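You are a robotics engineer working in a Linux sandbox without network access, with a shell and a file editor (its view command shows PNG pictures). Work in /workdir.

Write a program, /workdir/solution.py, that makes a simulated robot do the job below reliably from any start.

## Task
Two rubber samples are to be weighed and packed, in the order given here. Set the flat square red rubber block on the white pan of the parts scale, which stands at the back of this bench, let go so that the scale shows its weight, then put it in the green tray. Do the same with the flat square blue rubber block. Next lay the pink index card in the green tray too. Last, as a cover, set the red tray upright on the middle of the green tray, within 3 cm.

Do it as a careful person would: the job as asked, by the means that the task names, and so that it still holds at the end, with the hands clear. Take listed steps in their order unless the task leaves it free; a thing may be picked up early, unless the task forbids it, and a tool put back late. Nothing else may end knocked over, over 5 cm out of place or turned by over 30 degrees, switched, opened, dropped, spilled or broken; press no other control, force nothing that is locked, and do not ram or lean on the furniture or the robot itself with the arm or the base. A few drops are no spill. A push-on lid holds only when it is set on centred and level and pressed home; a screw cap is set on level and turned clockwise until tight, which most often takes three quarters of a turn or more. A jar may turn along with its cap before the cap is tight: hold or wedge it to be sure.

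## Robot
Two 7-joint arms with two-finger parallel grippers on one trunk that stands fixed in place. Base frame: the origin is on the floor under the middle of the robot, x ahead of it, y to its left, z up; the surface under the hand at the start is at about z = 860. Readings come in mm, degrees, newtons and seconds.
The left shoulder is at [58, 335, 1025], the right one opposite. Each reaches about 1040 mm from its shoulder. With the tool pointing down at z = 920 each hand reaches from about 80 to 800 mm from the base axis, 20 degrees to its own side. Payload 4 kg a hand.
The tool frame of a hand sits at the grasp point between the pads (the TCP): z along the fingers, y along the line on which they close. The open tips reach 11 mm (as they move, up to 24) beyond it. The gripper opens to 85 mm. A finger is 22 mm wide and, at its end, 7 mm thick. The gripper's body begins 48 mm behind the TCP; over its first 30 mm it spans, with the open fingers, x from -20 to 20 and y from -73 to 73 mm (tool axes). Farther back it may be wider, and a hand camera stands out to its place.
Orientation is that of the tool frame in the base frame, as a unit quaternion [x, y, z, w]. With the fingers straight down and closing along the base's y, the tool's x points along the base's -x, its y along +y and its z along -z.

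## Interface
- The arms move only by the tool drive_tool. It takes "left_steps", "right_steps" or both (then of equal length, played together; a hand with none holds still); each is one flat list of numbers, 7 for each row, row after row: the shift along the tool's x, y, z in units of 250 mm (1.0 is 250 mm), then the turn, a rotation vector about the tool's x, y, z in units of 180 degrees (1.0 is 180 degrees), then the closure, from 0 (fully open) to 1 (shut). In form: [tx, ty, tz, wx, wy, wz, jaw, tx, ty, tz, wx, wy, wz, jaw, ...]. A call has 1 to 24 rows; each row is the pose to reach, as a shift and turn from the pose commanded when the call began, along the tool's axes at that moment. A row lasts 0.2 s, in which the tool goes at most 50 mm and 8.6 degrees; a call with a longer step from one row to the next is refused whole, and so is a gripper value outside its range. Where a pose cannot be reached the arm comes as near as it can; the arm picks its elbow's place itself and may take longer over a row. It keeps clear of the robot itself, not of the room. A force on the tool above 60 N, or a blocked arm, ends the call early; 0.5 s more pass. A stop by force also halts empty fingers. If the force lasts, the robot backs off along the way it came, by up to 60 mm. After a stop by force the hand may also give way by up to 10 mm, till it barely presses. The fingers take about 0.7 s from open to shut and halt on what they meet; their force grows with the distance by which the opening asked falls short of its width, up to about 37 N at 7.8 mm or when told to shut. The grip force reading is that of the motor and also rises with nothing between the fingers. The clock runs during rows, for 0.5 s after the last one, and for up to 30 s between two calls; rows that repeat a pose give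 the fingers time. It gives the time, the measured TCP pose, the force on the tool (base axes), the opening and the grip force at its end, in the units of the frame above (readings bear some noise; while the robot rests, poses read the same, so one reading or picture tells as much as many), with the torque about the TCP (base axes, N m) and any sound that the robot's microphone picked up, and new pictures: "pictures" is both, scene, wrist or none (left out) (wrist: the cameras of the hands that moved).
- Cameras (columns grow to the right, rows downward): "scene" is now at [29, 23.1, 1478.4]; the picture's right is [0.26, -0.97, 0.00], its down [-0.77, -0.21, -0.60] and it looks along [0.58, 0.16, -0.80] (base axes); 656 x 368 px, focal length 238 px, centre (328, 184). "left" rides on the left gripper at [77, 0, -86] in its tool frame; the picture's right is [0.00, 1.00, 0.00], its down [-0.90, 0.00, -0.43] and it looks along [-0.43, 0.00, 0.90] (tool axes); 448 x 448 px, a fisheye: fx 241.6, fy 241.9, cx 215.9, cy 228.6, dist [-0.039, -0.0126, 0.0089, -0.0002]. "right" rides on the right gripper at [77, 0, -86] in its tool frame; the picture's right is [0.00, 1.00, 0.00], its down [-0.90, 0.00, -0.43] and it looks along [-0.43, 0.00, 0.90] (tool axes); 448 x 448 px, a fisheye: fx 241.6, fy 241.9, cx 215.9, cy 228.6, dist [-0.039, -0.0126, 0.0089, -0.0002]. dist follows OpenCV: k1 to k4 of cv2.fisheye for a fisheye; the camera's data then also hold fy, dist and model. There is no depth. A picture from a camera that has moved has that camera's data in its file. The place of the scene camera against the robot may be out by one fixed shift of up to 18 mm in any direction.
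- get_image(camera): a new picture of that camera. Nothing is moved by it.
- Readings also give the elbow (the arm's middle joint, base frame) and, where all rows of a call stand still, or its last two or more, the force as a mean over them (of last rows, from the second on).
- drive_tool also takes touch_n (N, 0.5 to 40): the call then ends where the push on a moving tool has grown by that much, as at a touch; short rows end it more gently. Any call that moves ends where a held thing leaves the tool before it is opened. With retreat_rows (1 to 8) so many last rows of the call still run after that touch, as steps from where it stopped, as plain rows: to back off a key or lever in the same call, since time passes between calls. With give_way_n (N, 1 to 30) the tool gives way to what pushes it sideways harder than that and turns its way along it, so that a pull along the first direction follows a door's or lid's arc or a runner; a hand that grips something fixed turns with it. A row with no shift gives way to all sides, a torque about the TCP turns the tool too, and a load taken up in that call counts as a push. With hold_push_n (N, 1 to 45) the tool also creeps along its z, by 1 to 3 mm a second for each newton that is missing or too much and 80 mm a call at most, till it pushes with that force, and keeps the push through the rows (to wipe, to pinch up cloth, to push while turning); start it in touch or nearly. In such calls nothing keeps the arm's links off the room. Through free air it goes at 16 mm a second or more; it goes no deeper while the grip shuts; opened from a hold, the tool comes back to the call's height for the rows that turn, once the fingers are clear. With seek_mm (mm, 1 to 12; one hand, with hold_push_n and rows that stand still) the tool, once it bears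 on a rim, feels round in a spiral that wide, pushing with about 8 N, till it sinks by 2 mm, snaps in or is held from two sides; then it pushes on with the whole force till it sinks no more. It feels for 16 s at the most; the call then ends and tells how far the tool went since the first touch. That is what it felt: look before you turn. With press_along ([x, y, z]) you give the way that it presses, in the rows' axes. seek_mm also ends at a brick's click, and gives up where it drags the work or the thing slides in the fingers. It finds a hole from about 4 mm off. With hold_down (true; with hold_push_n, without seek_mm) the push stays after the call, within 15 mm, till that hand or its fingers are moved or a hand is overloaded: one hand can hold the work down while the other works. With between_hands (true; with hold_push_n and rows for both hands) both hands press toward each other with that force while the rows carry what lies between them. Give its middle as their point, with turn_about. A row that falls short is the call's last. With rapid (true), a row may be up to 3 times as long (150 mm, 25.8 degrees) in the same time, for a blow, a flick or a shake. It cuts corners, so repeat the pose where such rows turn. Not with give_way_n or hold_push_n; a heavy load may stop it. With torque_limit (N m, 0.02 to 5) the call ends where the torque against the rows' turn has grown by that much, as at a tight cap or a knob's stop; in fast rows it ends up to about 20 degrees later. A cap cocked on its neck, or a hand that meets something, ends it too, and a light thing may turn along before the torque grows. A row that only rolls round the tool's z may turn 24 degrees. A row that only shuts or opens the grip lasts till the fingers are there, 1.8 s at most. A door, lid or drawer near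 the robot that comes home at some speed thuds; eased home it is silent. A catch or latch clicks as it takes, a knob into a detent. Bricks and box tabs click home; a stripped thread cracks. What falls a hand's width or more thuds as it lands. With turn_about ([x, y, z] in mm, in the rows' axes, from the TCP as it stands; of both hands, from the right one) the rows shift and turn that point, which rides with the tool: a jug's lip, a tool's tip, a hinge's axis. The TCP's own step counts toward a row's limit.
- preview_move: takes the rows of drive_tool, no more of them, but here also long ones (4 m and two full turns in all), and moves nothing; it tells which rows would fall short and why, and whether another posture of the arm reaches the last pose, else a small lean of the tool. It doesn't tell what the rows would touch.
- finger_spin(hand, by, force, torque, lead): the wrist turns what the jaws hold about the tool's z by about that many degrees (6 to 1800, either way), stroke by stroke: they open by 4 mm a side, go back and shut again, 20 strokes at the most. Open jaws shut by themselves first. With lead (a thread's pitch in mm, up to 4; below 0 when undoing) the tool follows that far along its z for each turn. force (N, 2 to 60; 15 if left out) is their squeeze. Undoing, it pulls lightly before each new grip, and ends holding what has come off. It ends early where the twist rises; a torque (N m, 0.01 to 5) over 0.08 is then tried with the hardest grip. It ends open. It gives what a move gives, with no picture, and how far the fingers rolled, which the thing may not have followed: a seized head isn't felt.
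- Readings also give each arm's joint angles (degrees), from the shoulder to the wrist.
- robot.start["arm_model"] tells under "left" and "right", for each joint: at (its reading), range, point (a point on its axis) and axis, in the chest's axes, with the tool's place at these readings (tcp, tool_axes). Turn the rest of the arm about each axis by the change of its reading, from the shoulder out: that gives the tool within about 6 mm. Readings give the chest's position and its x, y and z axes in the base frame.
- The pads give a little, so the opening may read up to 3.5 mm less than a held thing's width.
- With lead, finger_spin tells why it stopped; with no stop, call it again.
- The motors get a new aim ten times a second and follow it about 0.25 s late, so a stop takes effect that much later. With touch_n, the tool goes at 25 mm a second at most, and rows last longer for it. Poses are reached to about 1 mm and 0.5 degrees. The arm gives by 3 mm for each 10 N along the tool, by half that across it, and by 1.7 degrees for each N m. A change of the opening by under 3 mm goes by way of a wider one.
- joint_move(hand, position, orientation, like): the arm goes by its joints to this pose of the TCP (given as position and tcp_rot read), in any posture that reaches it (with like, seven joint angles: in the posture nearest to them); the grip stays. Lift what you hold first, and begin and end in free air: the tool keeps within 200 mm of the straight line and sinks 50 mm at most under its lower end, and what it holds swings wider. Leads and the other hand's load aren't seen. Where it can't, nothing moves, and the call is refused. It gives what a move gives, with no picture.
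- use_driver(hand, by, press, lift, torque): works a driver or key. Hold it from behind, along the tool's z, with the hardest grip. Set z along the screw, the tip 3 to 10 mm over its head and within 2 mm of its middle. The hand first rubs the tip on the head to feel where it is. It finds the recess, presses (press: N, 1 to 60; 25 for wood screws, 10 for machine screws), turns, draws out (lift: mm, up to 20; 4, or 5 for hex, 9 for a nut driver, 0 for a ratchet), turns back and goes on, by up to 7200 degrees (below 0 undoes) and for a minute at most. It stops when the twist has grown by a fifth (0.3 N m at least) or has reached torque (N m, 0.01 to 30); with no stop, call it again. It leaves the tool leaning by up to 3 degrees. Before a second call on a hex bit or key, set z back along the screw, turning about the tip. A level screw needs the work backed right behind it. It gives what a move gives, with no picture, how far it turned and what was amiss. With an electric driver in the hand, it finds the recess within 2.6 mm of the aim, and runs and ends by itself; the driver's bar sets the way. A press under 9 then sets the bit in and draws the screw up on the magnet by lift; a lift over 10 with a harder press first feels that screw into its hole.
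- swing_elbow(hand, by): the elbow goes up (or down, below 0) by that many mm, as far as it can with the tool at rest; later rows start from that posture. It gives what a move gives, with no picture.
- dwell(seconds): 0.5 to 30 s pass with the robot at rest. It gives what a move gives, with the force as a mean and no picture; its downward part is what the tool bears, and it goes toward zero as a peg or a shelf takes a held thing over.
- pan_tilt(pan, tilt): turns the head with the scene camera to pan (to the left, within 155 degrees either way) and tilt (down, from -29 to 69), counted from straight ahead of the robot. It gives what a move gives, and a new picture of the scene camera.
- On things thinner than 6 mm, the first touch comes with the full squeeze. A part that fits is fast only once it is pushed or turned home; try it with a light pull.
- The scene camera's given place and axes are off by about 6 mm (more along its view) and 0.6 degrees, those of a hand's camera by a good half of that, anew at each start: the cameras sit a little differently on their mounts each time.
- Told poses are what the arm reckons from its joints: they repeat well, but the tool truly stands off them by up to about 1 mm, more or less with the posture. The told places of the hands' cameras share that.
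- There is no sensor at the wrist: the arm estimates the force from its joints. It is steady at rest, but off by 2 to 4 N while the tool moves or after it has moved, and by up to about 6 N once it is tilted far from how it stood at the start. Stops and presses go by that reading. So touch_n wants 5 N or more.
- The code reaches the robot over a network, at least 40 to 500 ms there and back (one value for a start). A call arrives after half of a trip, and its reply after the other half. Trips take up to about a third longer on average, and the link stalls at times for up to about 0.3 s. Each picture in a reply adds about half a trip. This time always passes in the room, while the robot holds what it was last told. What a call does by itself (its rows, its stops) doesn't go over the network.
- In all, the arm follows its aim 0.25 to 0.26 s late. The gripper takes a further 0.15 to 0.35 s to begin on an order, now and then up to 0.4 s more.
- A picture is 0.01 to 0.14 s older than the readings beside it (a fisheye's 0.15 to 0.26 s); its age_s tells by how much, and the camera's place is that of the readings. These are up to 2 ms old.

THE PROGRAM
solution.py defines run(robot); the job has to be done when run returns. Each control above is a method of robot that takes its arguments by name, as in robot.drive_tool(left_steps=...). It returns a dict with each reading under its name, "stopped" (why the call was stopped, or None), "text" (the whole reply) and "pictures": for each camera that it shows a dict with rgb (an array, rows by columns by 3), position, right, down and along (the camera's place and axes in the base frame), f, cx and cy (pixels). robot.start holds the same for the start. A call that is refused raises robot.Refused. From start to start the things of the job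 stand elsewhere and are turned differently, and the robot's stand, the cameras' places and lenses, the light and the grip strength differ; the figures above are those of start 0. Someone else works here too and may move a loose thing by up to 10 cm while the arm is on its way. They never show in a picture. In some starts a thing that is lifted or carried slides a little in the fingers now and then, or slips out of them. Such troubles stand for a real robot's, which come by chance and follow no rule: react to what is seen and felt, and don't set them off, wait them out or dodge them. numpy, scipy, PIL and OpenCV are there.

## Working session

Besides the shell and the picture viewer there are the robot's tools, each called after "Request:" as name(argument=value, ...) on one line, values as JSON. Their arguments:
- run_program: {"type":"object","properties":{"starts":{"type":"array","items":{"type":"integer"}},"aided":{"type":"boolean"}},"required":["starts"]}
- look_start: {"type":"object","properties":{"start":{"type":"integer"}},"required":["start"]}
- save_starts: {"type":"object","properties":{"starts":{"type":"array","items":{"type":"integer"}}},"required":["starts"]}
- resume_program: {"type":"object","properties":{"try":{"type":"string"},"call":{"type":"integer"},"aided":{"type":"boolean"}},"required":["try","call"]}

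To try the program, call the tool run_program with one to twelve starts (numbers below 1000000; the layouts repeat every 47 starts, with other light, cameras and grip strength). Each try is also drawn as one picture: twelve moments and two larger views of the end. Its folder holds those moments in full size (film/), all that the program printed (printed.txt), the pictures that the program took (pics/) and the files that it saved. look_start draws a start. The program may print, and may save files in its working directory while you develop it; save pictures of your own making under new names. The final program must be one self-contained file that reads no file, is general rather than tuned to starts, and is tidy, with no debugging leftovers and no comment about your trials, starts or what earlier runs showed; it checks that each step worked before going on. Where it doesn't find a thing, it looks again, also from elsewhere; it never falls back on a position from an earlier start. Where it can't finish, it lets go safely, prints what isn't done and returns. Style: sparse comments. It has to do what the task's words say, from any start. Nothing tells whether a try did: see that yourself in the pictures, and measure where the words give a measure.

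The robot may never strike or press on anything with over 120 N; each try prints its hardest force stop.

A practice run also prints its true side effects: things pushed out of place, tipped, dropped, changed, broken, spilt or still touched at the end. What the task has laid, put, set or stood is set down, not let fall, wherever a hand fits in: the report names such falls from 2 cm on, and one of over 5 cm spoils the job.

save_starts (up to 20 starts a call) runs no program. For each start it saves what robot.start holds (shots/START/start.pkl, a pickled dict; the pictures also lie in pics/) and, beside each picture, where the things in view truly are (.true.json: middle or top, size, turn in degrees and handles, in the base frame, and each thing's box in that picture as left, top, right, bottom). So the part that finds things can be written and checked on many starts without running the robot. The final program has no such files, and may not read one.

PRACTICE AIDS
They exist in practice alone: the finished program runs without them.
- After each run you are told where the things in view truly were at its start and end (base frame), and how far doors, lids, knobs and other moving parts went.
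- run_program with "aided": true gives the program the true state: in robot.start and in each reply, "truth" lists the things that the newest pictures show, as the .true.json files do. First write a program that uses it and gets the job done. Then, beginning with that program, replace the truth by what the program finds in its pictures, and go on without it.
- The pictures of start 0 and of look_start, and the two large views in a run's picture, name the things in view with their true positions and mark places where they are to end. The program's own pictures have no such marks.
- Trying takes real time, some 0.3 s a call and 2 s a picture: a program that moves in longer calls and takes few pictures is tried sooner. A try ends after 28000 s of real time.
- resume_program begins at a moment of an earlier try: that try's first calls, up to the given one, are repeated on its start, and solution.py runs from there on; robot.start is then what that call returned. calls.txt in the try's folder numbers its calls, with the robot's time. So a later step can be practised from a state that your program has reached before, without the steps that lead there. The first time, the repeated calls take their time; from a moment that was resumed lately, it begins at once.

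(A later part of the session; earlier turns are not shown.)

View /workdir/dev/m.png

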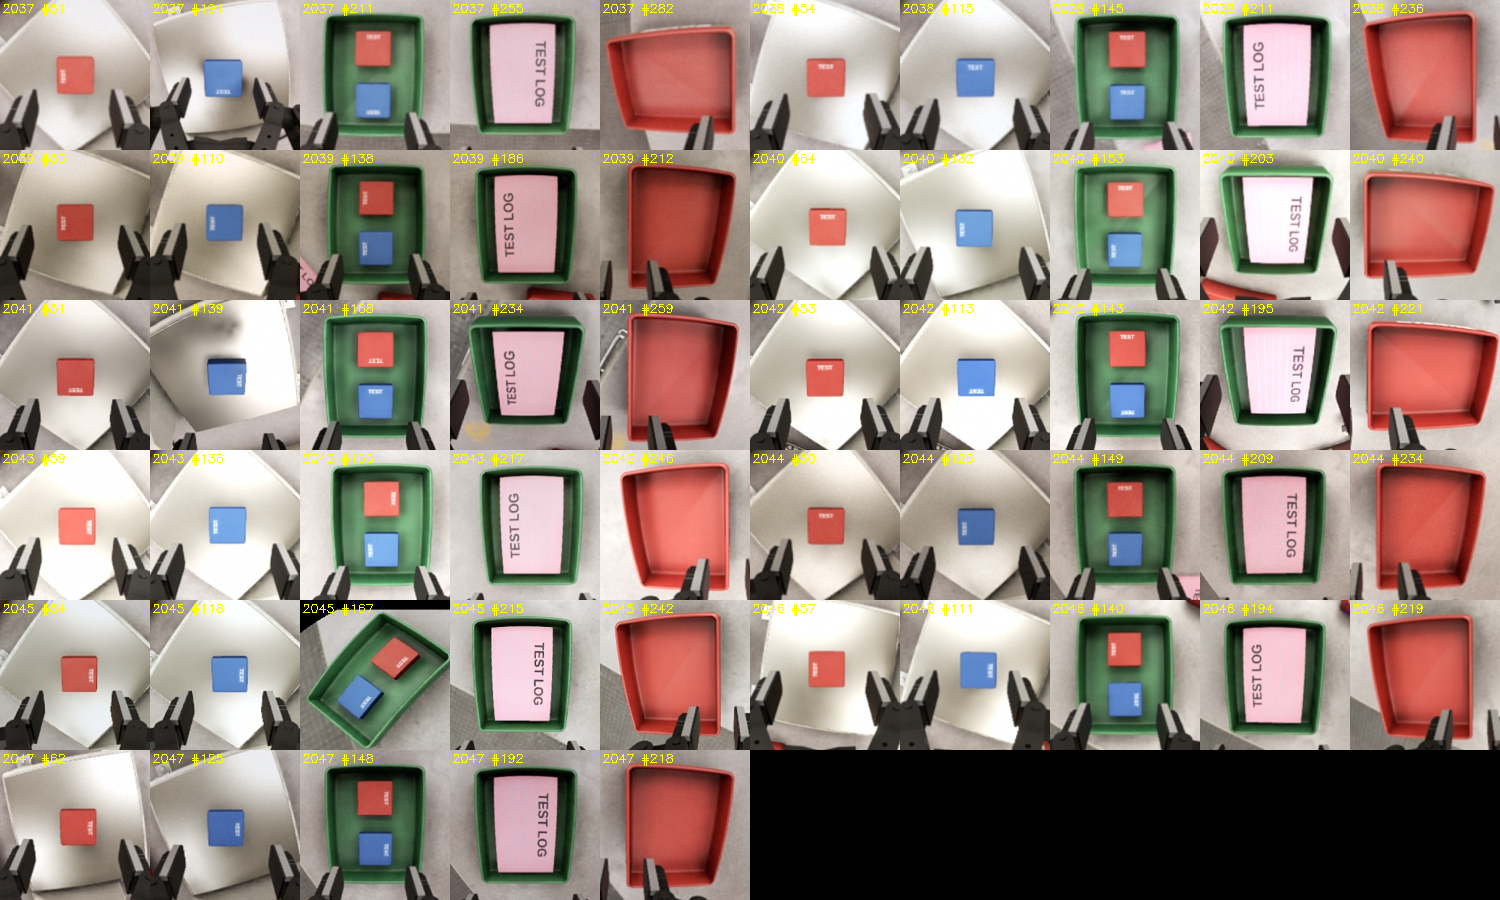

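```bash
cd /workdir && sed -n 621,1200p solution.py
```

```text
        self.layers = []
        for angle in np.arange(self.DIRECTIONS) * np.pi / self.DIRECTIONS:
            across = norm(gy * math.cos(angle) - gx * math.sin(angle))
            along = norm(gx * math.cos(angle) + gy * math.sin(angle))
            sharp = np.maximum(across - along - 0.7 * cv2.GaussianBlur(across, (0, 0), 3), 0)
            self.layers.append(np.where(known, 0.15, sharp / (sharp + 0.03)).astype(np.float32))
        self.soften(0)

    def soften(self, slack):
        disc = cv2.getStructuringElement(cv2.MORPH_ELLIPSE, (2 * int(slack) + 1,) * 2)
        self.strength = np.array([cv2.GaussianBlur(cv2.dilate(layer, disc), (0, 0), 0.5 + slack * 0.7)
                                  for layer in self.layers])

    def project(self, points):
        rays = points - self.eye
        scale = (self.origin[2] - self.eye[2]) / np.minimum(rays[..., 2:], -1)
        return self.eye[:2] - self.origin[:2] + rays[..., :2] * scale

    def index(self, spots):
        spots = np.clip(spots + 0.5, 0, 2 * self.HALF).astype(int)
        return spots[..., 1], spots[..., 0]

    def scores(self, middles, turns):
        """For each pose: how strong the visible edges are, times how well the colour fills the shape."""
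        half = self.thing.size / 2
        corners = self.project(middles[:, None] + (BOX_SIGNS * half) @ np.swapaxes(turns, 1, 2))
        eye = np.einsum("ni,nij->nj", self.eye - middles, turns)
        facing = (eye[:, None] * EDGE_FACES > half).sum(-1)
        start, run = corners[:, BOX_EDGES[:, 0]], np.diff(corners[:, BOX_EDGES], axis=2)[:, :, 0]
        spots = start[:, :, None] + run[:, :, None] * np.linspace(0.1, 0.9, 5)[:, None]
        direction = np.round(np.arctan2(run[..., 1], run[..., 0]) * self.DIRECTIONS / np.pi).astype(int)
        weights = np.array([0, 1, 0.4, 0])[facing] * norm(run)
        strength = self.strength[(direction[..., None] % self.DIRECTIONS, *self.index(spots))].mean(-1)
        inner = self.index(0.75 * spots[:, :, ::2] + 0.25 * corners.mean(1)[:, None, None])
        fill = (self.colour | self.blind)[inner].mean((1, 2))
        return (strength * weights).sum(1) / (weights.sum(1) + 1e-6) * fill ** 2


def refine(charts, middles, turns, slacks, rng):
    """Lets the best of many poses climb toward better agreement with the charts. Returns the winner and its score."""
    thing = charts[0].thing
    for slack in slacks:
        for chart in charts:
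            chart.soften(slack)
        scores = np.mean([np.concatenate([chart.scores(m, t) for m, t in zip(np.array_split(middles, 10),
                                                                          np.array_split(turns, 10))])
                          for chart in charts], 0)
        best = np.argsort(-scores)[:int(12 + 40 * slack)]
        middles, turns, scores = middles[best], turns[best], scores[best]
        count, tries = len(best), int(60 / (1 + slack))
        for _ in range(6):
            total = count * tries
            noise = rng.normal(size=(total, 6)) * (0.4 + slack * 0.7) * rng.uniform(0.3, 1.5, (total, 1))
            moved = np.repeat(middles, tries, 0) + noise[:, :3]
            turned = Rotation.from_rotvec(noise[:, 3:] * 2.5 / thing.size[0]).as_matrix() @ np.repeat(turns, tries, 0)
            trial = np.mean([chart.scores(moved, turned) for chart in charts], 0)
            pick = trial.reshape(count, tries).argmax(1) + np.arange(count) * tries
            better = trial[pick] > scores
            pick = pick[better]
            middles[better], turns[better], scores[better] = moved[pick], turned[pick], trial[pick]
    T = np.eye(4)
    T[:3, :3] = turns[scores.argmax()]
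    return shifted(T, middles[scores.argmax()] - T[:3, :3] @ thing.middle), scores.max()


def search(charts, floor, rng, count=50000):
    """The pose of a thing, resting anyhow on floor(points), that best fits the charts; and its score."""
    thing, first = charts[0].thing, charts[0]
    span = np.arange(50, 2 * Chart.HALF - 50, 3)
    cells = (first.origin + np.stack(np.meshgrid(span, span, np.arange(-20, 45, 5)), -1)).reshape(-1, 3)
    spots = [chart.index(chart.project(cells)) for chart in charts]
    coloured = np.array([chart.colour[at] for chart, at in zip(charts, spots)])
    cells = cells[(coloured | [chart.blind[at] for chart, at in zip(charts, spots)]).all(0) & (coloured.sum(0) > 1)]
    if len(cells) == 0:
        return None, 0.0
    steepest = 90 if thing.size[0] < 50 else 60
    pitch = np.clip(rng.uniform(-0.6, 1.4 if steepest == 90 else 1, count), 0, 1) * steepest
    angles = np.column_stack([rng.uniform(0, 360, count), pitch, rng.integers(0, 4, count) * 90.0])
    angles[::4, 2] = rng.uniform(0, 360, len(angles[::4]))
    turns = Rotation.from_euler("ZXZ", angles, degrees=True).as_matrix()
    middles = cells[rng.integers(0, len(cells), count)] + rng.uniform(-1.5, 1.5, (count, 3))
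    resting = floor(middles) + np.abs(turns[:, 2]) @ thing.size / 2
    middles[:, 2] = np.where(rng.random(count) < 0.7, resting, np.maximum(resting, middles[:, 2]))
    return refine(charts, middles, turns, (4, 2, 1, 0), rng)


def label_contrast(views, block, T):
    """How clearly the best view shows the block's upper face, and how much its palest spot stands out there."""
    face = apply(T, box_points((-15, -15, block.size[2]), (15, 15, block.size[2] + 0.01), 1.5))
    contrasts = []
    for view in views:
        ray, pixels = view.camera[:3, 3] - face.mean(0), view.project(face)
        saturation = view.sample(view.hsv[..., 1], pixels, smooth=True)
        if ray @ T[:3, 2] > 0.3 * norm(ray) and not view.sample(view.blocked, pixels, outside=1).any():
            clarity = ray @ T[:3, 2] / norm(ray) ** 2
            contrasts.append((clarity, 1 - np.percentile(saturation, 2) / np.median(saturation)))
    return max(contrasts, default=(0, 0))


# ---------------------------------------------------------------- motion

def measured_pose(reply, side):
    T = np.eye(4)
    T[:3, :3] = Rotation.from_quat(reply[side + "_tcp_rot"]).as_matrix()
    T[:3, 3] = reply[side + "_position"]
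    return T


def rows_for(origin, poses, closure):
    steps = inverse(origin) @ np.asarray(poses)
    turns = Rotation.from_matrix(steps[:, :3, :3]).as_rotvec(degrees=True)
    for previous, turn in zip(turns, turns[1:]):
        if norm(turn - previous) > 180:
            turn *= 1 - 360 / norm(turn)
    return np.column_stack([steps[:, :3, 3] / 250, turns / 180, np.full(len(steps), closure)]).ravel().tolist()


def interpolate(a, b, step, turn=6.0):
    """Poses from tool coordinates a (left out) to b, in steps of at most step mm and turn degrees."""
    count = max(1, math.ceil(max(norm(b[:3] - a[:3]) / step, norm(b[3:] - a[3:]) / turn)))
    while True:
        poses = within_reach(tool_pose(np.linspace(a, b, count + 1)), FARTHEST + 3)
        if max(difference(A, B)[1] for A, B in zip(poses, poses[1:])) < 8:
            return poses[1:]
        count += 1 + count // 3


class Arm:
    def __init__(self, robot):
        self.robot = robot
        self.reply = robot.start
        self.closure = float(np.clip(1 - self.opening / FULL_OPENING, 0, 1))
        self.heading = azimuth(self.pose) + 180 - self.reply["left_joint angles"][6]

    @property
    def pose(self):
        return measured_pose(self.reply, "left")

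    @property
    def coordinates(self):
        return tool_coordinates(self.pose, self.heading)

    @property
    def opening(self):
        return self.reply["left_opening"]

    @property
    def joints(self):
        return SHOULDER, np.array(self.reply["left_elbow"]), SHOULDER + wrist_offset(self.pose)

    @property
    def wound_up(self):
        angles = self.reply["left_joint angles"]
        return abs(angles[0] + azimuth(self.pose)) > 85 or abs(angles[2]) > 110 or abs(angles[4]) > 120

    def swing_to(self, goal):
        """Goes by the joints to tool coordinates in free air; arrives with the elbow up and the shoulder unwound."""
        T = tool_pose(goal)
        like = [-azimuth(T), 10, 0, 90, 0, 80, azimuth(T) + 180 - goal[3]]
        try:
            self.reply = self.robot.joint_move(hand="left", position=goal[:3].tolist(), like=[float(a) for a in like],
                                               orientation=Rotation.from_matrix(T[:3, :3]).as_quat().tolist())
        except self.robot.Refused:
            return False
        self.heading = goal[3]
        return True

    def drive(self, rows, **options):
        try:
            self.reply = self.robot.drive_tool(left_steps=rows, **options)
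        except self.robot.Refused as refusal:
            raise Setback(f"a move was refused ({refusal})")
        return self.reply["stopped"]

    def path(self, waypoints, step, turn=6.0):
        """Poses from here through the waypoints, which are poses or tool coordinates."""
        stops = [self.coordinates] + [tool_coordinates(w) if w.ndim == 2 else w for w in waypoints]
        return np.concatenate([interpolate(a, b, step, turn) for a, b in zip(stops, stops[1:])])

    def move(self, *waypoints, step=40.0, turn=6.0, **options):
        """Goes through the waypoints; returns why the arm stopped on the way, or None."""
        poses = self.path(waypoints, step, turn)
        poses = np.concatenate([poses, poses[-1:], poses[-1:]])
        for part in np.array_split(poses, math.ceil(len(poses) / 20)):
            stopped = self.drive(rows_for(self.pose, part, self.closure), **options)
            self.heading = tool_coordinates(self.pose, self.heading)[3]
            if stopped:
                return stopped
            distance, angle = difference(self.pose, part[-1])
            if distance > 8 or angle > 4:
                return "out of reach"
        return None

    def can_follow(self, *waypoints):
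        poses = self.path(waypoints, 60.0, 12.0)
        poses = poses[np.unique(np.linspace(0, len(poses) - 1, 24).round().astype(int))]
        try:
            preview = self.robot.preview_move(left_steps=rows_for(self.pose, poses, self.closure))
        except self.robot.Refused:
            return False
        return "fall short" not in preview["text"]

    def wait(self):
        return self.drive([0, 0, 0, 0, 0, 0, self.closure] * 3)

    def set_opening(self, width):
        self.closure = float(np.clip(1 - width / FULL_OPENING, 0, 1))
        for _ in range(3):
            if not self.wait():
                break

    def picture(self):
        """The hand camera's picture, taken once the arm has settled."""
        self.drive([0, 0, 0, 0, 0, 0, self.closure], pictures="wrist")
        pictures = self.reply.get("pictures") or {}
        return pictures["left"] if "left" in pictures else self.robot.get_image(camera="left")["pictures"]["left"]

    def park_right_hand(self):
        start = tool_coordinates(measured_pose(self.reply, "right"), near=0.0)
        raised = np.array([start[0], start[1], max(start[2], 1150.0), start[3], 0, 0])
        for a, b in (start, raised), (raised, np.array([300.0, -580.0, 1200.0, -90.0, 0, 0])):
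            poses = tool_pose(np.linspace(a, b, 2 + int(max(norm(b[:3] - a[:3]) / 30, norm(b[3:] - a[3:]) / 6))))
            self.reply = self.robot.drive_tool(right_steps=rows_for(poses[0], poses[1:25], 0.0))


# ---------------------------------------------------------------- planning

UPPER_ARM, FOREARM = 421.0, 314.5
SLIDE_LAG = 7.0  # by which a dragged thing falls behind the fingertips
BLOCK_TILTS = (-35, -28, -20, -10, 0, 10, 17, 24, 30, 36, 42, 47, 52, 57, 61)


@functools.lru_cache(maxsize=None)
def hand_points(opening):
    """Points on the hand, less the very ends of the fingers, which work right above a surface."""
    points = np.concatenate([box_points(low, high, 12 if high[2] > -30 else 26) for low, high in hand_boxes(opening)])
    points[:, 2] = np.minimum(points[:, 2], tip_reach(opening) - 5)
    return points[points[:, 2] > -230]


def fingertips(opening):
    return box_corners((-11, -opening / 2 - 7, tip_reach(opening)), (11, opening / 2 + 7, tip_reach(opening)))[::2]


def swept_points(grasp):
    """Points through which the fingertips pass as they close."""
    ys = np.linspace(grasp.width / 2 + 1, grasp.opening / 2, 5)
    return np.array(list(itertools.product((-11, 0, 11), [*ys, *-ys], [tip_reach(grasp.opening) - 2])))


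def posture_cost(T):
    """How awkward the poses are for the arm; infinite where it cannot take them."""
    offset = wrist_offset(T)
    distance = norm(offset)
    span = np.clip(distance, NEAREST, UPPER_ARM + FOREARM)
    slope = np.arctan2(offset[..., 2], norm(offset[..., :2])) - np.arccos(
        np.clip((span ** 2 + FOREARM ** 2 - UPPER_ARM ** 2) / (2 * span * FOREARM), -1, 1))
    outward = offset[..., :2] / norm(offset[..., :2])[..., None]
    bend = np.degrees(np.arccos(np.clip(
        (T[..., :2, 2] * outward).sum(-1) * np.cos(slope) + T[..., 2, 2] * np.sin(slope), -1, 1)))
    roll = np.abs(tool_coordinates(T)[..., 3] - azimuth(T) - 180)
    cost = (roll / 90) ** 2 + (np.maximum(roll - 115, 0) / 12) ** 2 + (tilt_of(T) / 30) ** 2 \
        + (np.maximum(distance - 705, 0) / 20) ** 2 + (np.maximum(320 - distance, 0) / 25) ** 2 \
        + (np.maximum(22 - bend, 0) / 6) ** 2
    return np.where((distance < NEAREST) | (distance > FARTHEST + 0.5) | (bend > 113) | (roll > 150), np.inf, cost)


# Tool poses in the thing's frame before and after the fingers close; a flush grasp has the fingertips on the bench.
Grasp = collections.namedtuple("Grasp", "before after width opening cost flush", defaults=[False])


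def pinch(tips, closing, tilt, width):
    """The tool pose whose fingers close along that line and end at that point, leant about the line by tilt."""
    up = upward(closing)
    ahead, c, s = np.cross(up, closing), math.cos(math.radians(tilt)), math.sin(math.radians(tilt))
    T = np.eye(4)
    T[:3, :3] = np.column_stack([c * ahead + s * up, closing, s * ahead - c * up])
    return shifted(T, tips + 9 * s * ahead + 11 * abs(s) * up - tip_reach(width) * T[:3, 2])


def tray_grasps(tray):
    """Pinches on a wall."""
    for side, half in zip((0, 90, 180, 270), tuple(tray.high[1::-1]) * 2):
        for sign, tilt, along, opening in itertools.product((1, -1), (-12, 0, 12, 24, 34), (-25, 0, 25), (30, 18)):
            tips = np.array([along, half - tray.wall / 2, tray.size[2] - 25])
            T = pose(yaw=side) @ pinch(tips, np.array([0.0, sign, 0]), tilt, tray.wall)
            cost = (side % 180 > 0) + (along / 12) ** 2 + (tilt / 20) ** 2 + (opening < 30)
            yield Grasp(T, T, tray.wall, opening, cost)


def card_grasps(card):
    """Pinches across the width. Only a deep one is secure, and that needs room below the card."""
    width = card.size[1]
    for closing in np.array([[0.0, 1, 0], [0, -1, 0]]):
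        for tilt, along, depth in itertools.product((-10, 0, 10, 18), (-53, -40, -25, 0, 25, 40, 53), (13, 10, 6)):
            T = pinch(np.array([along, 0, -depth]), closing, tilt, width)
            yield Grasp(T, T, width, FULL_OPENING, (along / 40) ** 2 + (tilt / 15) ** 2 + ((13 - depth) / 2) ** 2)
< truncated lines 298-328 >
...ed = pose(yaw=yaw)
        margin = np.abs(apply(turned, fingertips(opening))[:, :2]).max(0) + 3
        tips = apply(top, np.array([*(thing.high[:2] - margin) * (u, v), thing.size[2]]))
        closing = (top @ turned)[:3, 1]
        start = pinch(tips, closing, tilt, opening)
        cost = tips[2] - top[2, 3] + 40 * abs(closing[2]) + abs(u) + abs(v) + abs(tilt) / 6
        yield within_reach([start, motion @ start]), cost


def tucks(thing, tray):
    """Strokes of the shut fingers that push what juts out over the rim into the tray, and their costs."""
    for side, half in zip((0, 90, 180, 270), tuple(tray.high[:2]) * 2):
        wall = tray.pose @ pose(yaw=side) @ pose((half - tray.wall, 0, tray.size[2]))
        points = apply(inverse(wall) @ thing.pose, thing.points)
        jut = points[:, 0].max()
        along = points[points[:, 0] > jut - 8, 1].mean()
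        for sign in (1, -1) if jut > -4 else ():
            closing = np.array([0.0, sign, 0])
            ends = within_reach([wall @ pinch(np.array([x, along, 0]), closing, 0, 0) for x in (jut + 24, -1)])
            ends[:, 2, 3] += wall[2, 3] + 1 - apply(ends, fingertips(0))[..., 2].min(-1)
            yield ends, 30 - jut / 2


def release_opening(width):
    return int(min(FULL_OPENING - 2, width + (9 if width > 30 else 22)))


class World:
    """What is known about the bench, and the choice of grasps and routes that follows from it."""

    def __init__(self, things):
        self.things = things
        self.pan = None
        self.clutter = Clutter()
        self.failed_grasps = []

    def lying(self, without=None):
        return [thing for thing in self.things if thing.pose is not None and thing is not without]

    def distances(self, points, things):
        result = [thing.distance(points) for thing in things]
        if self.pan is not None:
            local = apply(inverse(self.pan), points)
            result.append(np.min([box_distance(local, *box) for box in SCALE_BOXES], 0))
        return result

    def gap(self, points, without):
        return np.min(self.distances(points, self.lying(without)))

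    def floor(self, points, without=None):
        """The height at which something small would come to rest at each point."""
        def over(frame, half_size):
            return (np.abs(apply(inverse(frame), points)[..., :2]) < half_size).all(-1)

        levels = [(points[..., 1] < self.clutter.left_edge + 4) * BENCH, over(self.pan, PAN_HALF) * PAN_TOP]
        levels += [over(thing.pose, thing.high[:2]) * (thing.pose[2, 3] + (thing.wall or thing.size[2]))
                   for thing in self.lying(without) if thing.level]
        return np.max(levels, 0)

    def height_map(self, margin=0, modelled=False):
        """Heights of the clutter, widened by margin cells, with or without the things that have models."""
        ground = self.clutter.voxels[:, :, 0]
        for distance in self.distances(ground, self.lying()):
            self.clutter.cleared |= ndimage.binary_fill_holes(distance < 22)
        heights = ndimage.maximum_filter(self.clutter.heights(), 1 + 2 * margin)
        if not modelled:
            return heights
        solids = [apply(thing.pose, box_points(thing.low, thing.high, 8)) for thing in self.lying()]
        if self.pan is not None:
            solids += [apply(self.pan, box_points(*box, 8)) for box in SCALE_BOXES]
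        tops = np.zeros(heights.shape)
        for points in solids:
            np.maximum.at(tops, self.clutter.cells(points), points[:, 2])
        return np.maximum(heights, ndimage.maximum_filter(tops, 3))

    def hazard_map(self):
        """How much harm a thing would do, or come to, if it fell at each spot."""
        hazards = np.minimum(self.height_map(2, modelled=True) - BENCH, 45) / 8 + (self.height_map(4) > BENCH + 20) * 5
        hazards[:, self.clutter.ys > self.clutter.left_edge - 45] = 15
        if self.pan is not None:
            local = apply(inverse(self.pan), self.clutter.voxels[:, :, 0])
            hazards[box_distance(local, *SCALE_BOXES[0]) < 10] = 1
            hazards[np.min([box_distance(local, *box) for box in SCALE_BOXES[1:]], 0) < 35] = 15
        return ndimage.uniform_filter(hazards, 3)

    def clear_spots(self, near, count=6):
        """Spots of bare bench with room round them, and their costs."""
        spots = self.clutter.voxels[:, :, 0, :2].reshape(-1, 2)
        room = ndimage.distance_transform_edt(self.hazard_map() < 0.1).ravel() * Clutter.CELL
        costs = (np.maximum(60 - room, 0) / 12) ** 2 + norm(spots - near) / 200 + (norm(spots - (560, 100)) / 150) ** 2
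        for _ in range(count):
            best = costs.argmin()
            yield spots[best], costs[best]
            costs = costs + 1000 * (norm(spots - spots[best]) < 60)

    def crowding(self, points, heights, without=None):
        """A cost for each set of points that grows as they near anything, and steeply once they are in it."""
        off_bench = np.maximum(points[..., 2] - BENCH + 3, points[..., 1] - self.clutter.left_edge - 2)
        gaps = [d.min(-1) for d in self.distances(points, self.lying(without)) + [off_bench]]
        cost = sum((np.maximum(7 - gap, 0) / 3) ** 2 + 25 * np.maximum(1 - gap, 0) for gap in gaps)
        ground = heights[self.clutter.cells(points)]
        buried = (ground + 4 - points[..., 2]) * (ground > BENCH + 15)
        return cost + np.clip(buried.max(-1), 0, 30) / 4 + np.minimum((buried > 0).sum(-1), 60) / 5

    def placements(self, thing, tool, grip, targets, release, heights):
        """Tool poses that bring a thing, held at grip, to the targets, with their costs; the best comes first."""
        poses, costs = targets
        exact = poses @ inverse(grip)
        turn = tool_coordinates(exact)[:, 3] - tool_coordinates(tool)[3]
        lean = np.maximum(norm(wrist_offset(exact)) - FARTHEST, 0) / 5
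        costs = costs + (turn * thing.size[0] / 9000) ** 2 + (lean / (1.5 if thing.wall else 3)) ** 2
        costs = costs + 1000 * ((tilt_of(exact) > 63) | (exact[:, 2, 2] > 0))
        camera_drop = np.maximum(-exact[:, 2, 0] - 0.55, 0) * 100
        chosen = np.argsort(costs + camera_drop + np.minimum(posture_cost(exact), np.where(lean > 0, 8, np.inf)))[:24]
        tools = within_reach(exact[chosen])
        for _ in range(2):
            astray = apply(poses[chosen], thing.middle[None]) - apply(tools @ grip, thing.middle[None])
            astray[:, 0, 2] = poses[chosen, 2, 3] - apply(tools @ grip, thing.points)[..., 2].min(-1)
            tools = within_reach(shifted(tools, astray[:, 0]))
        costs = costs[chosen] + posture_cost(tools) + self.crowding(apply(tools, hand_points(release)), heights, thing)
        return [(costs[i], tools[i]) for i in np.argsort(costs) if costs[i] < 1000]

    def ranked_grasps(self, thing, grasps, targets):
        """Grasps that suit both the thing's place and its targets, with their costs."""
        tools = thing.pose @ np.array([grasp.before for grasp in grasps])
        tips = apply(tools, np.array([fingertips(grasp.width) for grasp in grasps]))
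        costs = posture_cost(tools) + [grasp.cost for grasp in grasps]
        costs[(tips[..., 2] < self.floor(tips, thing) - 1).any(-1)] = np.inf
        heights = self.height_map()
        chosen = [i for i in np.argsort(costs)[:400] if np.isfinite(costs[i])]
        for i in chosen:
            costs[i] += self.crowding(apply(tools[i], hand_points(grasps[i].opening)), heights) \
                + 1000 * (self.gap(apply(tools[i], swept_points(grasps[i])), thing) < 0.5) \
                + sum(15 for T in self.failed_grasps if max(difference(T, tools[i])) < 15)
        ranked = []
        for i in sorted(chosen, key=costs.__getitem__)[:200]:
            if len(ranked) > 4 and costs[i] > min(cost for cost, _ in ranked):
                break
            grasp, release = grasps[i], release_opening(grasps[i].width)
            options = self.placements(thing, tools[i], inverse(grasp.after), targets, release, heights)
            if options:
                ranked.append((costs[i] + options[0][0], grasp))
        return ranked

    def roomier_place(self, thing):
        """The motion along its support that gives a thing clearly more room and meets nothing on the way, or None."""
        points = apply(thing.pose, thing.points)
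        middle, level, span = points.mean(0), self.floor(thing.foot, thing), np.arange(-200, 201, 2.0)
        cells = np.stack(np.meshgrid(middle[0] + span, middle[1] + span, [level + 8], indexing="ij"), -1)[:, :, 0]
        near_tall = ndimage.maximum_filter(self.height_map(modelled=True), 7) > level + 60
        blocked = (near_tall | (self.height_map() > BENCH + 15))[self.clutter.cells(cells)] | (cells[..., 0] < 200)
        free = (np.abs(self.floor(cells, thing) - level) < 2) & (self.distances(cells, [])[0] > 0) & ~blocked
        room = 2 * (ndimage.distance_transform_edt(free) - ndimage.distance_transform_edt(~free))
        moves = np.array(list(itertools.product(range(-96, 97, 6), range(-96, 97, 6), range(-20, 21, 10))))
        shift, turn, share = moves @ (1, 1j, 0), moves[:, 2], np.linspace(0, 1, 7)[:, None, None]
        spots = (points - middle) @ (1, 1j, 0) * np.exp(1j * share * np.radians(turn)[:, None]) + share * shift[:, None]
        gaps = np.minimum(room[tuple(np.round([spots.real / 2, spots.imag / 2]).astype(int) + 100)].min(-1), 32)
        best = np.argmax(gaps[-1] - abs(shift) / 8 - abs(turn) / 8 - 1000 * (gaps.min(0) < np.minimum(gaps[0] - 2, 6)))
        if gaps[-1, best] < gaps[0, best] + 6:
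            return None
        lead = 1 + SLIDE_LAG / max(abs(shift[best]), SLIDE_LAG)
        return pose(middle + lead * moves[best] * (1, 1, 0), turn[best] * 1.25) @ pose(-middle)

    def ranked_strokes(self, thing, strokes, opening):
        heights, hand = self.height_map(), hand_points(opening)
        ranked = [(cost + (posture_cost(ends) + self.crowding(apply(ends, hand), heights, thing)).sum(), ends)
                  for ends, cost in strokes]
        return [ends for cost, ends in sorted(ranked, key=lambda stroke: stroke[0]) if cost < 90]

    def route(self, start, goal, body, load, lowest):
        """Tool coordinates that take the body's points from start to goal, just above everything and above lowest.

        The way bends, and the turn comes early or late, so that a load stays low and over bare bench.
        """
        heights = np.maximum(self.height_map(2, modelled=True), lowest)
        hazards = self.hazard_map()
        sideways = np.array([start[1] - goal[1], goal[0] - start[0]])
        detours = (0, -50, 50, -110, 110, -190, 190) if norm(sideways) > 120 else (0,)
        spread = np.linspace(0, 1, 2 + int(max(norm(sideways) / 22, norm(goal[3:] - start[3:]) / 5)))[:, None]
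        ways = []
        for first, second, turning in itertools.product(detours, detours, (1, 0.5, 2)):
            if load is None and (first != second or turning != 1):
                continue
            track = start + spread * (goal - start)
            track[:, 3:] = start[3:] + spread ** turning * (goal - start)[3:]
            bulge = 6.75 * spread * (1 - spread) * (first * (1 - spread) + second * spread) * 0.6
            track[:, :2] += bulge * sideways / max(norm(sideways), 1)
            poses = within_reach(tool_pose(track))
            steps = norm(np.diff(track[:, :2], axis=0, prepend=track[:1, :2]))
            cost = steps.sum() + 1000 * (norm(wrist_offset(poses)).min() < NEAREST - 10) \
                + 10 * np.maximum(tilt_of(poses) - tilt_of(tool_pose(track)), 0).max() + 15 * (turning != 1)
            if load is not None:
                cost += (steps + 5) @ hazards[self.clutter.cells(apply(poses, load))].mean(-1)
            ways.append((cost, track, steps))
        best = None
        for cost, track, steps in sorted(ways, key=lambda way: way[0])[:25]:
            track[:, 2] = min(start[2], goal[2])
            for _ in range(2):
                points = apply(within_reach(tool_pose(track)), body)
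                track[:, 2] += np.maximum(heights[self.clutter.cells(points)] + 14 - points[..., 2], 0).max(-1)
            apart = np.abs(np.arange(len(track))[:, None] - np.arange(len(track)))
            floor = np.concatenate([[max(start[2], track[0, 2])], track[1:-1, 2], [max(goal[2], track[-1, 2])]])
            track[:, 2] = (floor - 14 * np.maximum(apart - 1, 0)).max(1)
            cost += (steps + 5) @ (track[:, 2] - BENCH) / (150 if load is None else 30)
            if best is None or cost < best[0]:
                best = cost, track
        return best[1]


# ---------------------------------------------------------------- the robot's skills

# Tool coordinates from which the hand camera sees the whole work area, from all sides.
VANTAGES = np.array([[380, 170, 1090, 70, 0, 0], [400, -110, 1100, 150, 0, 0], [330, 100, 1060, 245, 0, 0],
                     [560, 60, 1080, 215, 15, 0], [780, 130, 1040, 160, 35, 0]], float)
SCALE_VANTAGES = np.array([[330, -150, 1090, 120, 0, 0], [380, -230, 1100, 190, 0, 0],
                           [300, -60, 1100, 90, 0, 0]], float)
HOME = np.array([390, 190, 1070, 155, 0, 0], float)
STACK_HEIGHT = WALL + 16  # of a block's top in a tray
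DETOUR_COST, WORST_COST = 40, 220


class Worker:
    """Keeps track of the things, picks them up and sets them down."""

    def __init__(self, robot):
        self.robot = robot
        self.arm = Arm(robot)
        self.red_block = Thing("red block", "red", (44, 44, 16), corner=1)
        self.blue_block = Thing("blue block", "blue", (44, 44, 16), corner=1)
        self.card = Thing("index card", "pink", (127, 76, 2))
        self.green_tray = Thing("green tray", "green", (150, 120, 35), corner=6, wall=WALL)
        self.red_tray = Thing("red tray", "red", (150, 120, 35), corner=6, wall=WALL)
        self.blocks = self.red_block, self.blue_block
        self.world = World([*self.blocks, self.card, self.green_tray, self.red_tray])
        self.packed = {}  # what lies in the green tray: the tray's pose and its own when that was checked
        self.hand_correction, self.head_correction = np.zeros(6), np.zeros(6)
        self.held = self.grasp = self.grip = self.source = None
        self.rng = np.random.default_rng(0)

    # ---- looking

    def hand_view(self):
        """The exposure wavers, so a glaring picture is taken again."""
        views = []
        while len(views) < 5 and all(view.glaring for view in views):
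            views.append(View(self.arm.picture(), self.hand_correction, self.arm.pose, self.arm.opening))
        return min(views, key=lambda view: view.white[1])

    def head_view(self):
        picture = self.robot.get_image(camera="scene")["pictures"]["scene"]
        view = View(picture, self.head_correction, self.arm.pose, self.arm.opening)
        view.hide_arm(self.arm.joints)
        if self.held:
```

```bash
cd /workdir && sed -n 1201,1500p solution.py
```

```text
            view.hide(self.held, self.arm.pose @ self.grip)
        return view

    def survey(self):
        """Looks over the bench from several sides, which also calibrates the cameras."""
        self.arm.park_right_hand()
        self.robot.pan_tilt(pan=5, tilt=52)
        self.arm.set_opening(FULL_OPENING)
        if not self.arm.swing_to(VANTAGES[0]):
            self.unwind()
        views, head_views = [], []
        for vantage in VANTAGES:
            self.arm.move(vantage)
            views.append(self.hand_view())
            if not head_views or views[-1].glaring:
                head_views.append(self.head_view())
        for _ in range(2):
            seen = [(fit.score * min(view.pixels_per_mm(fit.pose[:3, 3]), 0.7), view, thing, fit.pose)
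                    for view in views for thing in self.world.things
                    for fit in sightings(view, thing)[:1] if fit.good(coverage=0.6)]
            self.hand_correction[:] = calibrate(self.hand_correction, [item[1:] for item in seen])
        for _, _, thing, T in sorted(seen, key=lambda item: item[0]):
            self.record(thing, T)
        align(head_views, self.world.lying())
        for view in [view for view in views if not view.glaring] + head_views[1:]:
            self.world.clutter.add(view)
        for view in views:
            self.world.clutter.add_edge(view)
        self.locate_pan(views)
        for thing in self.world.things:
            if thing.pose is None and not any(self.find_level(thing, view) for view in head_views):
                self.find(thing)

    def locate_pan(self, views):
        for vantage in [*SCALE_VANTAGES, None]:
            pans = [(view.pixels_per_mm(T[:3, 3]), T) for view in views for T in [find_pan(view)] if T is not None]
            if pans:
                self.world.pan = max(pans, key=lambda item: item[0])[1]
                return
            if vantage is not None:
                self.arm.move(vantage)
                views = [self.hand_view(), self.head_view()]
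        raise Setback("the scale is not to be seen")

    def look(self):
        """A view from the hand. It also checks the hold on a held thing, and notices things that were moved."""
        view = self.hand_view()
        if self.held:
            self.measure_hold(view)
            view.hide(self.held, self.arm.pose @ self.grip)
        self.world.clutter.add(self.head_view() if view.glaring else view)
        self.world.clutter.add_edge(view)
        for thing in self.world.lying():
            watched = thing.level and thing not in self.packed and not view.washes_out(thing)
            if watched and view.share_without(thing) > 0.3:
                self.resight(thing, [view], 0.7)
        return view

    def look_from(self, station):
        """A view from the station, or from as near to it as the empty hand gets."""
        with contextlib.suppress(Setback):
            self.travel(station, descend=False)
        return self.look()

    def above(self, spot, height, roll=0.0):
        heading = math.degrees(math.atan2(spot[1] - SHOULDER[1], spot[0] - SHOULDER[0])) + 180 + roll
        outward = spot[:2] - SHOULDER[:2]
        spot = SHOULDER[:2] + outward * np.clip(norm(outward), NEAREST, FARTHEST + 170) / norm(outward)
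        return tool_coordinates(within_reach(tool_pose([*spot, BENCH + height, heading, 0, 0])))

    def measure_hold(self, view):
        tool, thing = self.arm.pose, self.held
        self.check_hold()
        fits = []
        for sigma, spans in ((6, 1, 6, 0.7, 4, 1), (10, 5, 2)), ((15, 3, 12, 8, 20, 8), (25, 15, 8, 4, 2)):
            fits.append(Sighting([view], thing, tool @ self.grip, sigma, spans, tool))
            if fits[-1].support > 0.8:
                break
        best = max(fits, key=lambda fit: fit.support)
        if best.support > (0.8 if view.washes_out(thing) else 0.6):
            self.grip = inverse(tool) @ best.pose

    def check_hold(self):
        if self.held and self.arm.opening < self.grasp.width - min(5, self.grasp.width * 0.7):
            thing, self.held = self.held, None
            thing.fell, thing.last_spot = True, (self.arm.pose @ self.grip)[:2, 3]
            raise Setback(f"the {thing.name} slipped out of the fingers")

    def record(self, thing, T):
        thing.pose, thing.last_spot = T, T[:2, 3]
        if thing is self.green_tray:
            for content, (then, place) in self.packed.items():
                same_way_round = pose(yaw=180 * (T[:3, 0] @ then[:3, 0] < 0))
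                self.record(content, T @ same_way_round @ inverse(then) @ place)

    def resight(self, thing, views, coverage):
        """Looks in the views for a thing that lies level, not far from where it was; tells whether it was seen."""
        fits = [fit for view in views for fit in sightings(view, thing, thing.pose[2, 3])
                if fit.good(4, coverage) and norm(fit.pose[:2, 3] - thing.last_spot) < 150]
        if fits:
            T = max(fits, key=lambda fit: fit.score).pose
            if norm(T[:2, 3] - thing.last_spot) > 8:
                self.record(thing, T)
                thing.views = []
        return bool(fits)

    def track(self, view, thing, coverage=0.35):
        """Refines a thing's pose from a view; tells whether it was seen there."""
        if thing.level:
            fit = Sighting([view], thing, thing.pose, (60, 60, 0.25, 0, 0, 40), (12, 6, 3, 2))
            if fit.good(coverage=coverage):
                self.record(thing, pose((*fit.pose[:2, 3], thing.pose[2, 3]), yaw_of(fit.pose)))
                return True
        if view.washes_out(thing):
            return self.confirm_from_head(thing)
        if not thing.views:
            return False
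        charts = self.charts(thing.views + [view], thing, thing.last_spot)
        middles, turns = np.tile(apply(thing.pose, thing.middle), (10, 1)), np.tile(thing.pose[:3, :3], (10, 1, 1))
        T, _ = refine(charts, middles, turns, (1, 0), self.rng)
        scores = [chart.scores(apply(T, thing.middle)[None], T[None, :3, :3])[0] for chart in charts]
        if scores[-1] < 0.35 * np.mean(scores[:-1]):
            return False
        self.record(thing, thing.pose @ pose((inverse(thing.pose) @ T)[:3, 3] * (1, 1, 0)) if thing.level else T)
        return True

    def confirm_from_head(self, thing):
        """The head camera is coarse, so it only tells whether the thing may still be where it is thought to be."""
        view = self.head_view()
        if thing.level:
            fit = Sighting([view], thing, thing.pose, spans=(12, 6, 3, 2))
            if fit.good(4, 0.6) and not self.near(thing, fit.pose, 5):
                self.record(thing, fit.pose)
        return view.share_without(thing) < 0.3

    @staticmethod
    def near(thing, expected, distance):
        moved, turned = difference(thing.pose, expected)
        return moved < distance and turned < distance

    # ---- searching

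    def charts(self, views, thing, spot):
        lookalikes = [self.red_tray] if thing is self.red_block and self.red_tray.pose is not None else []
        views = [view for view in views if not view.washes_out(thing)] or views
        return [Chart(view, thing, spot, lookalikes) for view in views]

    def candidates(self, view, thing):
        """Spots where a patch of the thing's colour might be, or hide, the thing."""
        largest = self.red_tray if thing is self.red_block else thing
        for contour in view.blobs(thing.colour):
            spot, sides, _ = cv2.minAreaRect(view.on_plane(contour, BENCH + 15)[:, :2].astype(np.float32))
            on_console = any(box_distance(apply(inverse(self.world.pan), np.array([*spot, BENCH + 15])), *box) < 0
                             for box in SCALE_BOXES[1:])
            if in_work_area(spot) and spot[1] < self.world.clutter.left_edge + 30 and not on_console \
                    and 0.2 * np.prod(thing.size[:2]) < np.prod(sides) < 3 * np.prod(largest.size[:2]):
                yield np.array(spot)

    def examine(self, thing, spot):
        """Looks at a spot from three sides. Returns the score, the pose and the views of the best fit there."""
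        height = 115 + thing.size[0] / 3
        views = [self.look_from(self.above(spot, height + more, roll)) for more, roll in ((0, -50), (40, 0), (0, 50))]
        for tray in self.green_tray, self.red_tray:
            if tray.pose is not None and norm(tray.last_spot - spot) < 150:
                self.track(views[1], tray, 0.5)
        T, score = search(self.charts(views, thing, spot), self.world.floor, self.rng)
        if T is not None and self.world.height_map()[self.world.clutter.cells(apply(T, thing.middle))] > BENCH + 15:
            score *= 0.6
        return score, T, views

    def find(self, thing):
        """Searches for a thing that may lie anyhow: first where it was last, then all over the bench."""
        last = VANTAGES[3, :2] if thing.last_spot is None else thing.last_spot
        thing.pose, thing.views = None, []
        for content in self.world.lying() if thing is self.green_tray else ():
            if norm(content.last_spot - last) < 60:
                content.pose = None
        self.arm.set_opening(FULL_OPENING)
        tried, best = [], (0.33, None, None)
        for station in [self.above(last, 200), *sorted(VANTAGES, key=lambda v: norm(v[:2] - last)), None]:
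            view = self.look_from(station) if station is not None else self.head_view()
            if thing not in self.blocks and self.find_level(thing, view):
                return
            if view.washes_out(thing) and self.find_level(thing, self.head_view()):
                return
            for spot in sorted(self.candidates(view, thing), key=lambda spot: norm(spot - last)):
                if best[0] < 0.5 and len(tried) < 5 and all(norm(spot - other) > 50 for other in tried):
                    tried.append(spot)
                    best = max(best, self.examine(thing, spot), key=lambda found: found[0])
            if best[0] >= 0.5:
                break
        if best[1] is None:
            raise Setback(f"the {thing.name} is not to be seen")
        self.adopt(thing, *best[1:])

    def find_level(self, thing, view):
        """Looks for a thing that lies flat on the bench, or where it belongs in or on the green tray."""
        tray, heights = self.green_tray, self.world.height_map()
        for fit in sightings(view, thing):
            points = apply(fit.pose, thing.points)
            if fit.good(4, 0.6) and self.world.floor(points).max() < BENCH + 1 \
                    and np.median(heights[self.world.clutter.cells(points)]) < BENCH + 75:
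                self.record(thing, fit.pose)
                return True
        if tray.pose is not None:
            for fit in sightings(view, thing, BENCH + (tray.size[2] if thing.wall else STACK_HEIGHT)):
                if fit.good(4, 0.5) and norm(fit.pose[:2, 3] - tray.last_spot) < 25:
                    self.record(thing, fit.pose)
                    return True
        return False

    def adopt(self, thing, T, views):
        T = T if T[2, 2] > 0 else thing.flipped(T)
        if thing in self.blocks:
            T = self.label_up(thing, T, views)
        floor = self.world.floor(T[:3, 3])
        if T[2, 2] > 0 and tilt_of(T) < 15:
            flat = Sighting(views, thing, pose((*T[:2, 3], floor), yaw_of(T)), spans=(6, 3, 2))
            if flat.support > 0.9 and flat.coverage > 0.6:
                T = flat.pose
            elif tilt_of(T) < 4.5:
                T = pose((*T[:2, 3], floor if abs(T[2, 3] - floor) < 4 else T[2, 3]), yaw_of(T))
        thing.views = views
        self.record(thing, T)

    def label_up(self, block, T, views):
        """Of the two poses that fit a block, the one whose upper face bears the label."""
        sides = [T, block.flipped(T)]
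        evidence = [label_contrast(views, block, side) for side in sides]
        if not max(evidence)[0]:
            outward = (T[:2, 3] - SHOULDER[:2]) / norm(T[:2, 3] - SHOULDER[:2])
            facing = T[:2, 2] * (1 if T[:2, 2] @ outward > 0 else -1)
            views.append(self.look_from(self.above(T[:2, 3] + 110 * facing - 60 * outward, 110)))
            evidence = [label_contrast(views, block, side) for side in sides]
        shown = int(evidence[1] > evidence[0])
        return sides[shown if evidence[shown][1] > 0.18 or not evidence[shown][0] else 1 - shown]

    # ---- moving

    def go(self, *waypoints, **options):
        stopped = self.arm.move(*waypoints, **options)
        if stopped and self.held and "left the tool" in stopped:
            self.arm.wait()
        self.check_hold()
        return stopped

    def travel(self, goal, descend=True):
        goal = tool_coordinates(within_reach(goal)) if goal.ndim == 2 else goal
        body, load = hand_points(int(self.arm.opening)), None
        if self.held:
            load = apply(self.grip, self.held.points)
            body = np.concatenate([body, load])
        lowest = BENCH + (-6 if self.held and self.grasp.flush else 28)
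        track = self.world.route(self.arm.coordinates, goal, body, load, lowest)
        stopped = self.go(*track, *[goal][:descend], step=30 if self.held else 40, turn=6.5)
        if stopped:
            raise Setback(f"the arm was stopped on its way ({stopped})")

    def unwind(self):
        """Restores the arm's usual posture, well above the bench."""
        with contextlib.suppress(Setback):
            self.travel(HOME)
        if self.arm.pose[2, 3] > BENCH + 150:
            self.arm.swing_to(HOME)
        self.check_hold()

    def lower(self, target, beyond=0.0, up=UP):
        """Goes down to the target and beyond mm on, till it touches; returns how far above the target it ends."""
        def height():
            return (self.arm.pose[:3, 3] - target[:3, 3]) @ up

        if height() > 10:
            self.go(shifted(target, 8 * up), step=5, turn=2, touch_n=9)
        for _ in range(3):
            before = height()
            if not self.go(shifted(target, -beyond * up), step=2, turn=2, touch_n=5.5) \
                    or height() < 2.5 or before - height() < 2.5:
                break
        return height()

    def rise(self, by, up=UP):
        self.go(within_reach(shifted(self.arm.pose, by * up)), step=12 if self.held else 15, turn=3)

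    # ---- picking up

    def choose_grasp(self, thing, targets, aside):
        """The best grasp, and whether it serves only to set the thing aside for a better one."""
        grasps = list((tray_grasps if thing.wall else card_grasps if thing is self.card else block_grasps)(thing))
        secure = [grasp for grasp in grasps if not grasp.flush]
        plans = [(cost, grasp, False) for cost, grasp in self.world.ranked_grasps(thing, secure, targets())]
        if aside and min([plan[0] for plan in plans], default=np.inf) > DETOUR_COST:
            detours = self.world.ranked_grasps(thing, grasps, aside())
            plans += [(cost + DETOUR_COST, grasp, True) for cost, grasp in detours]
        for cost, grasp, detour in sorted(plans, key=lambda plan: plan[0])[:8]:
            tool = thing.pose @ grasp.before
            if cost < WORST_COST and self.arm.can_follow(within_reach(shifted(tool, 80 * UP)), tool):
                return grasp, detour
        return None, False

    def cramped(self, thing, grasp):
```

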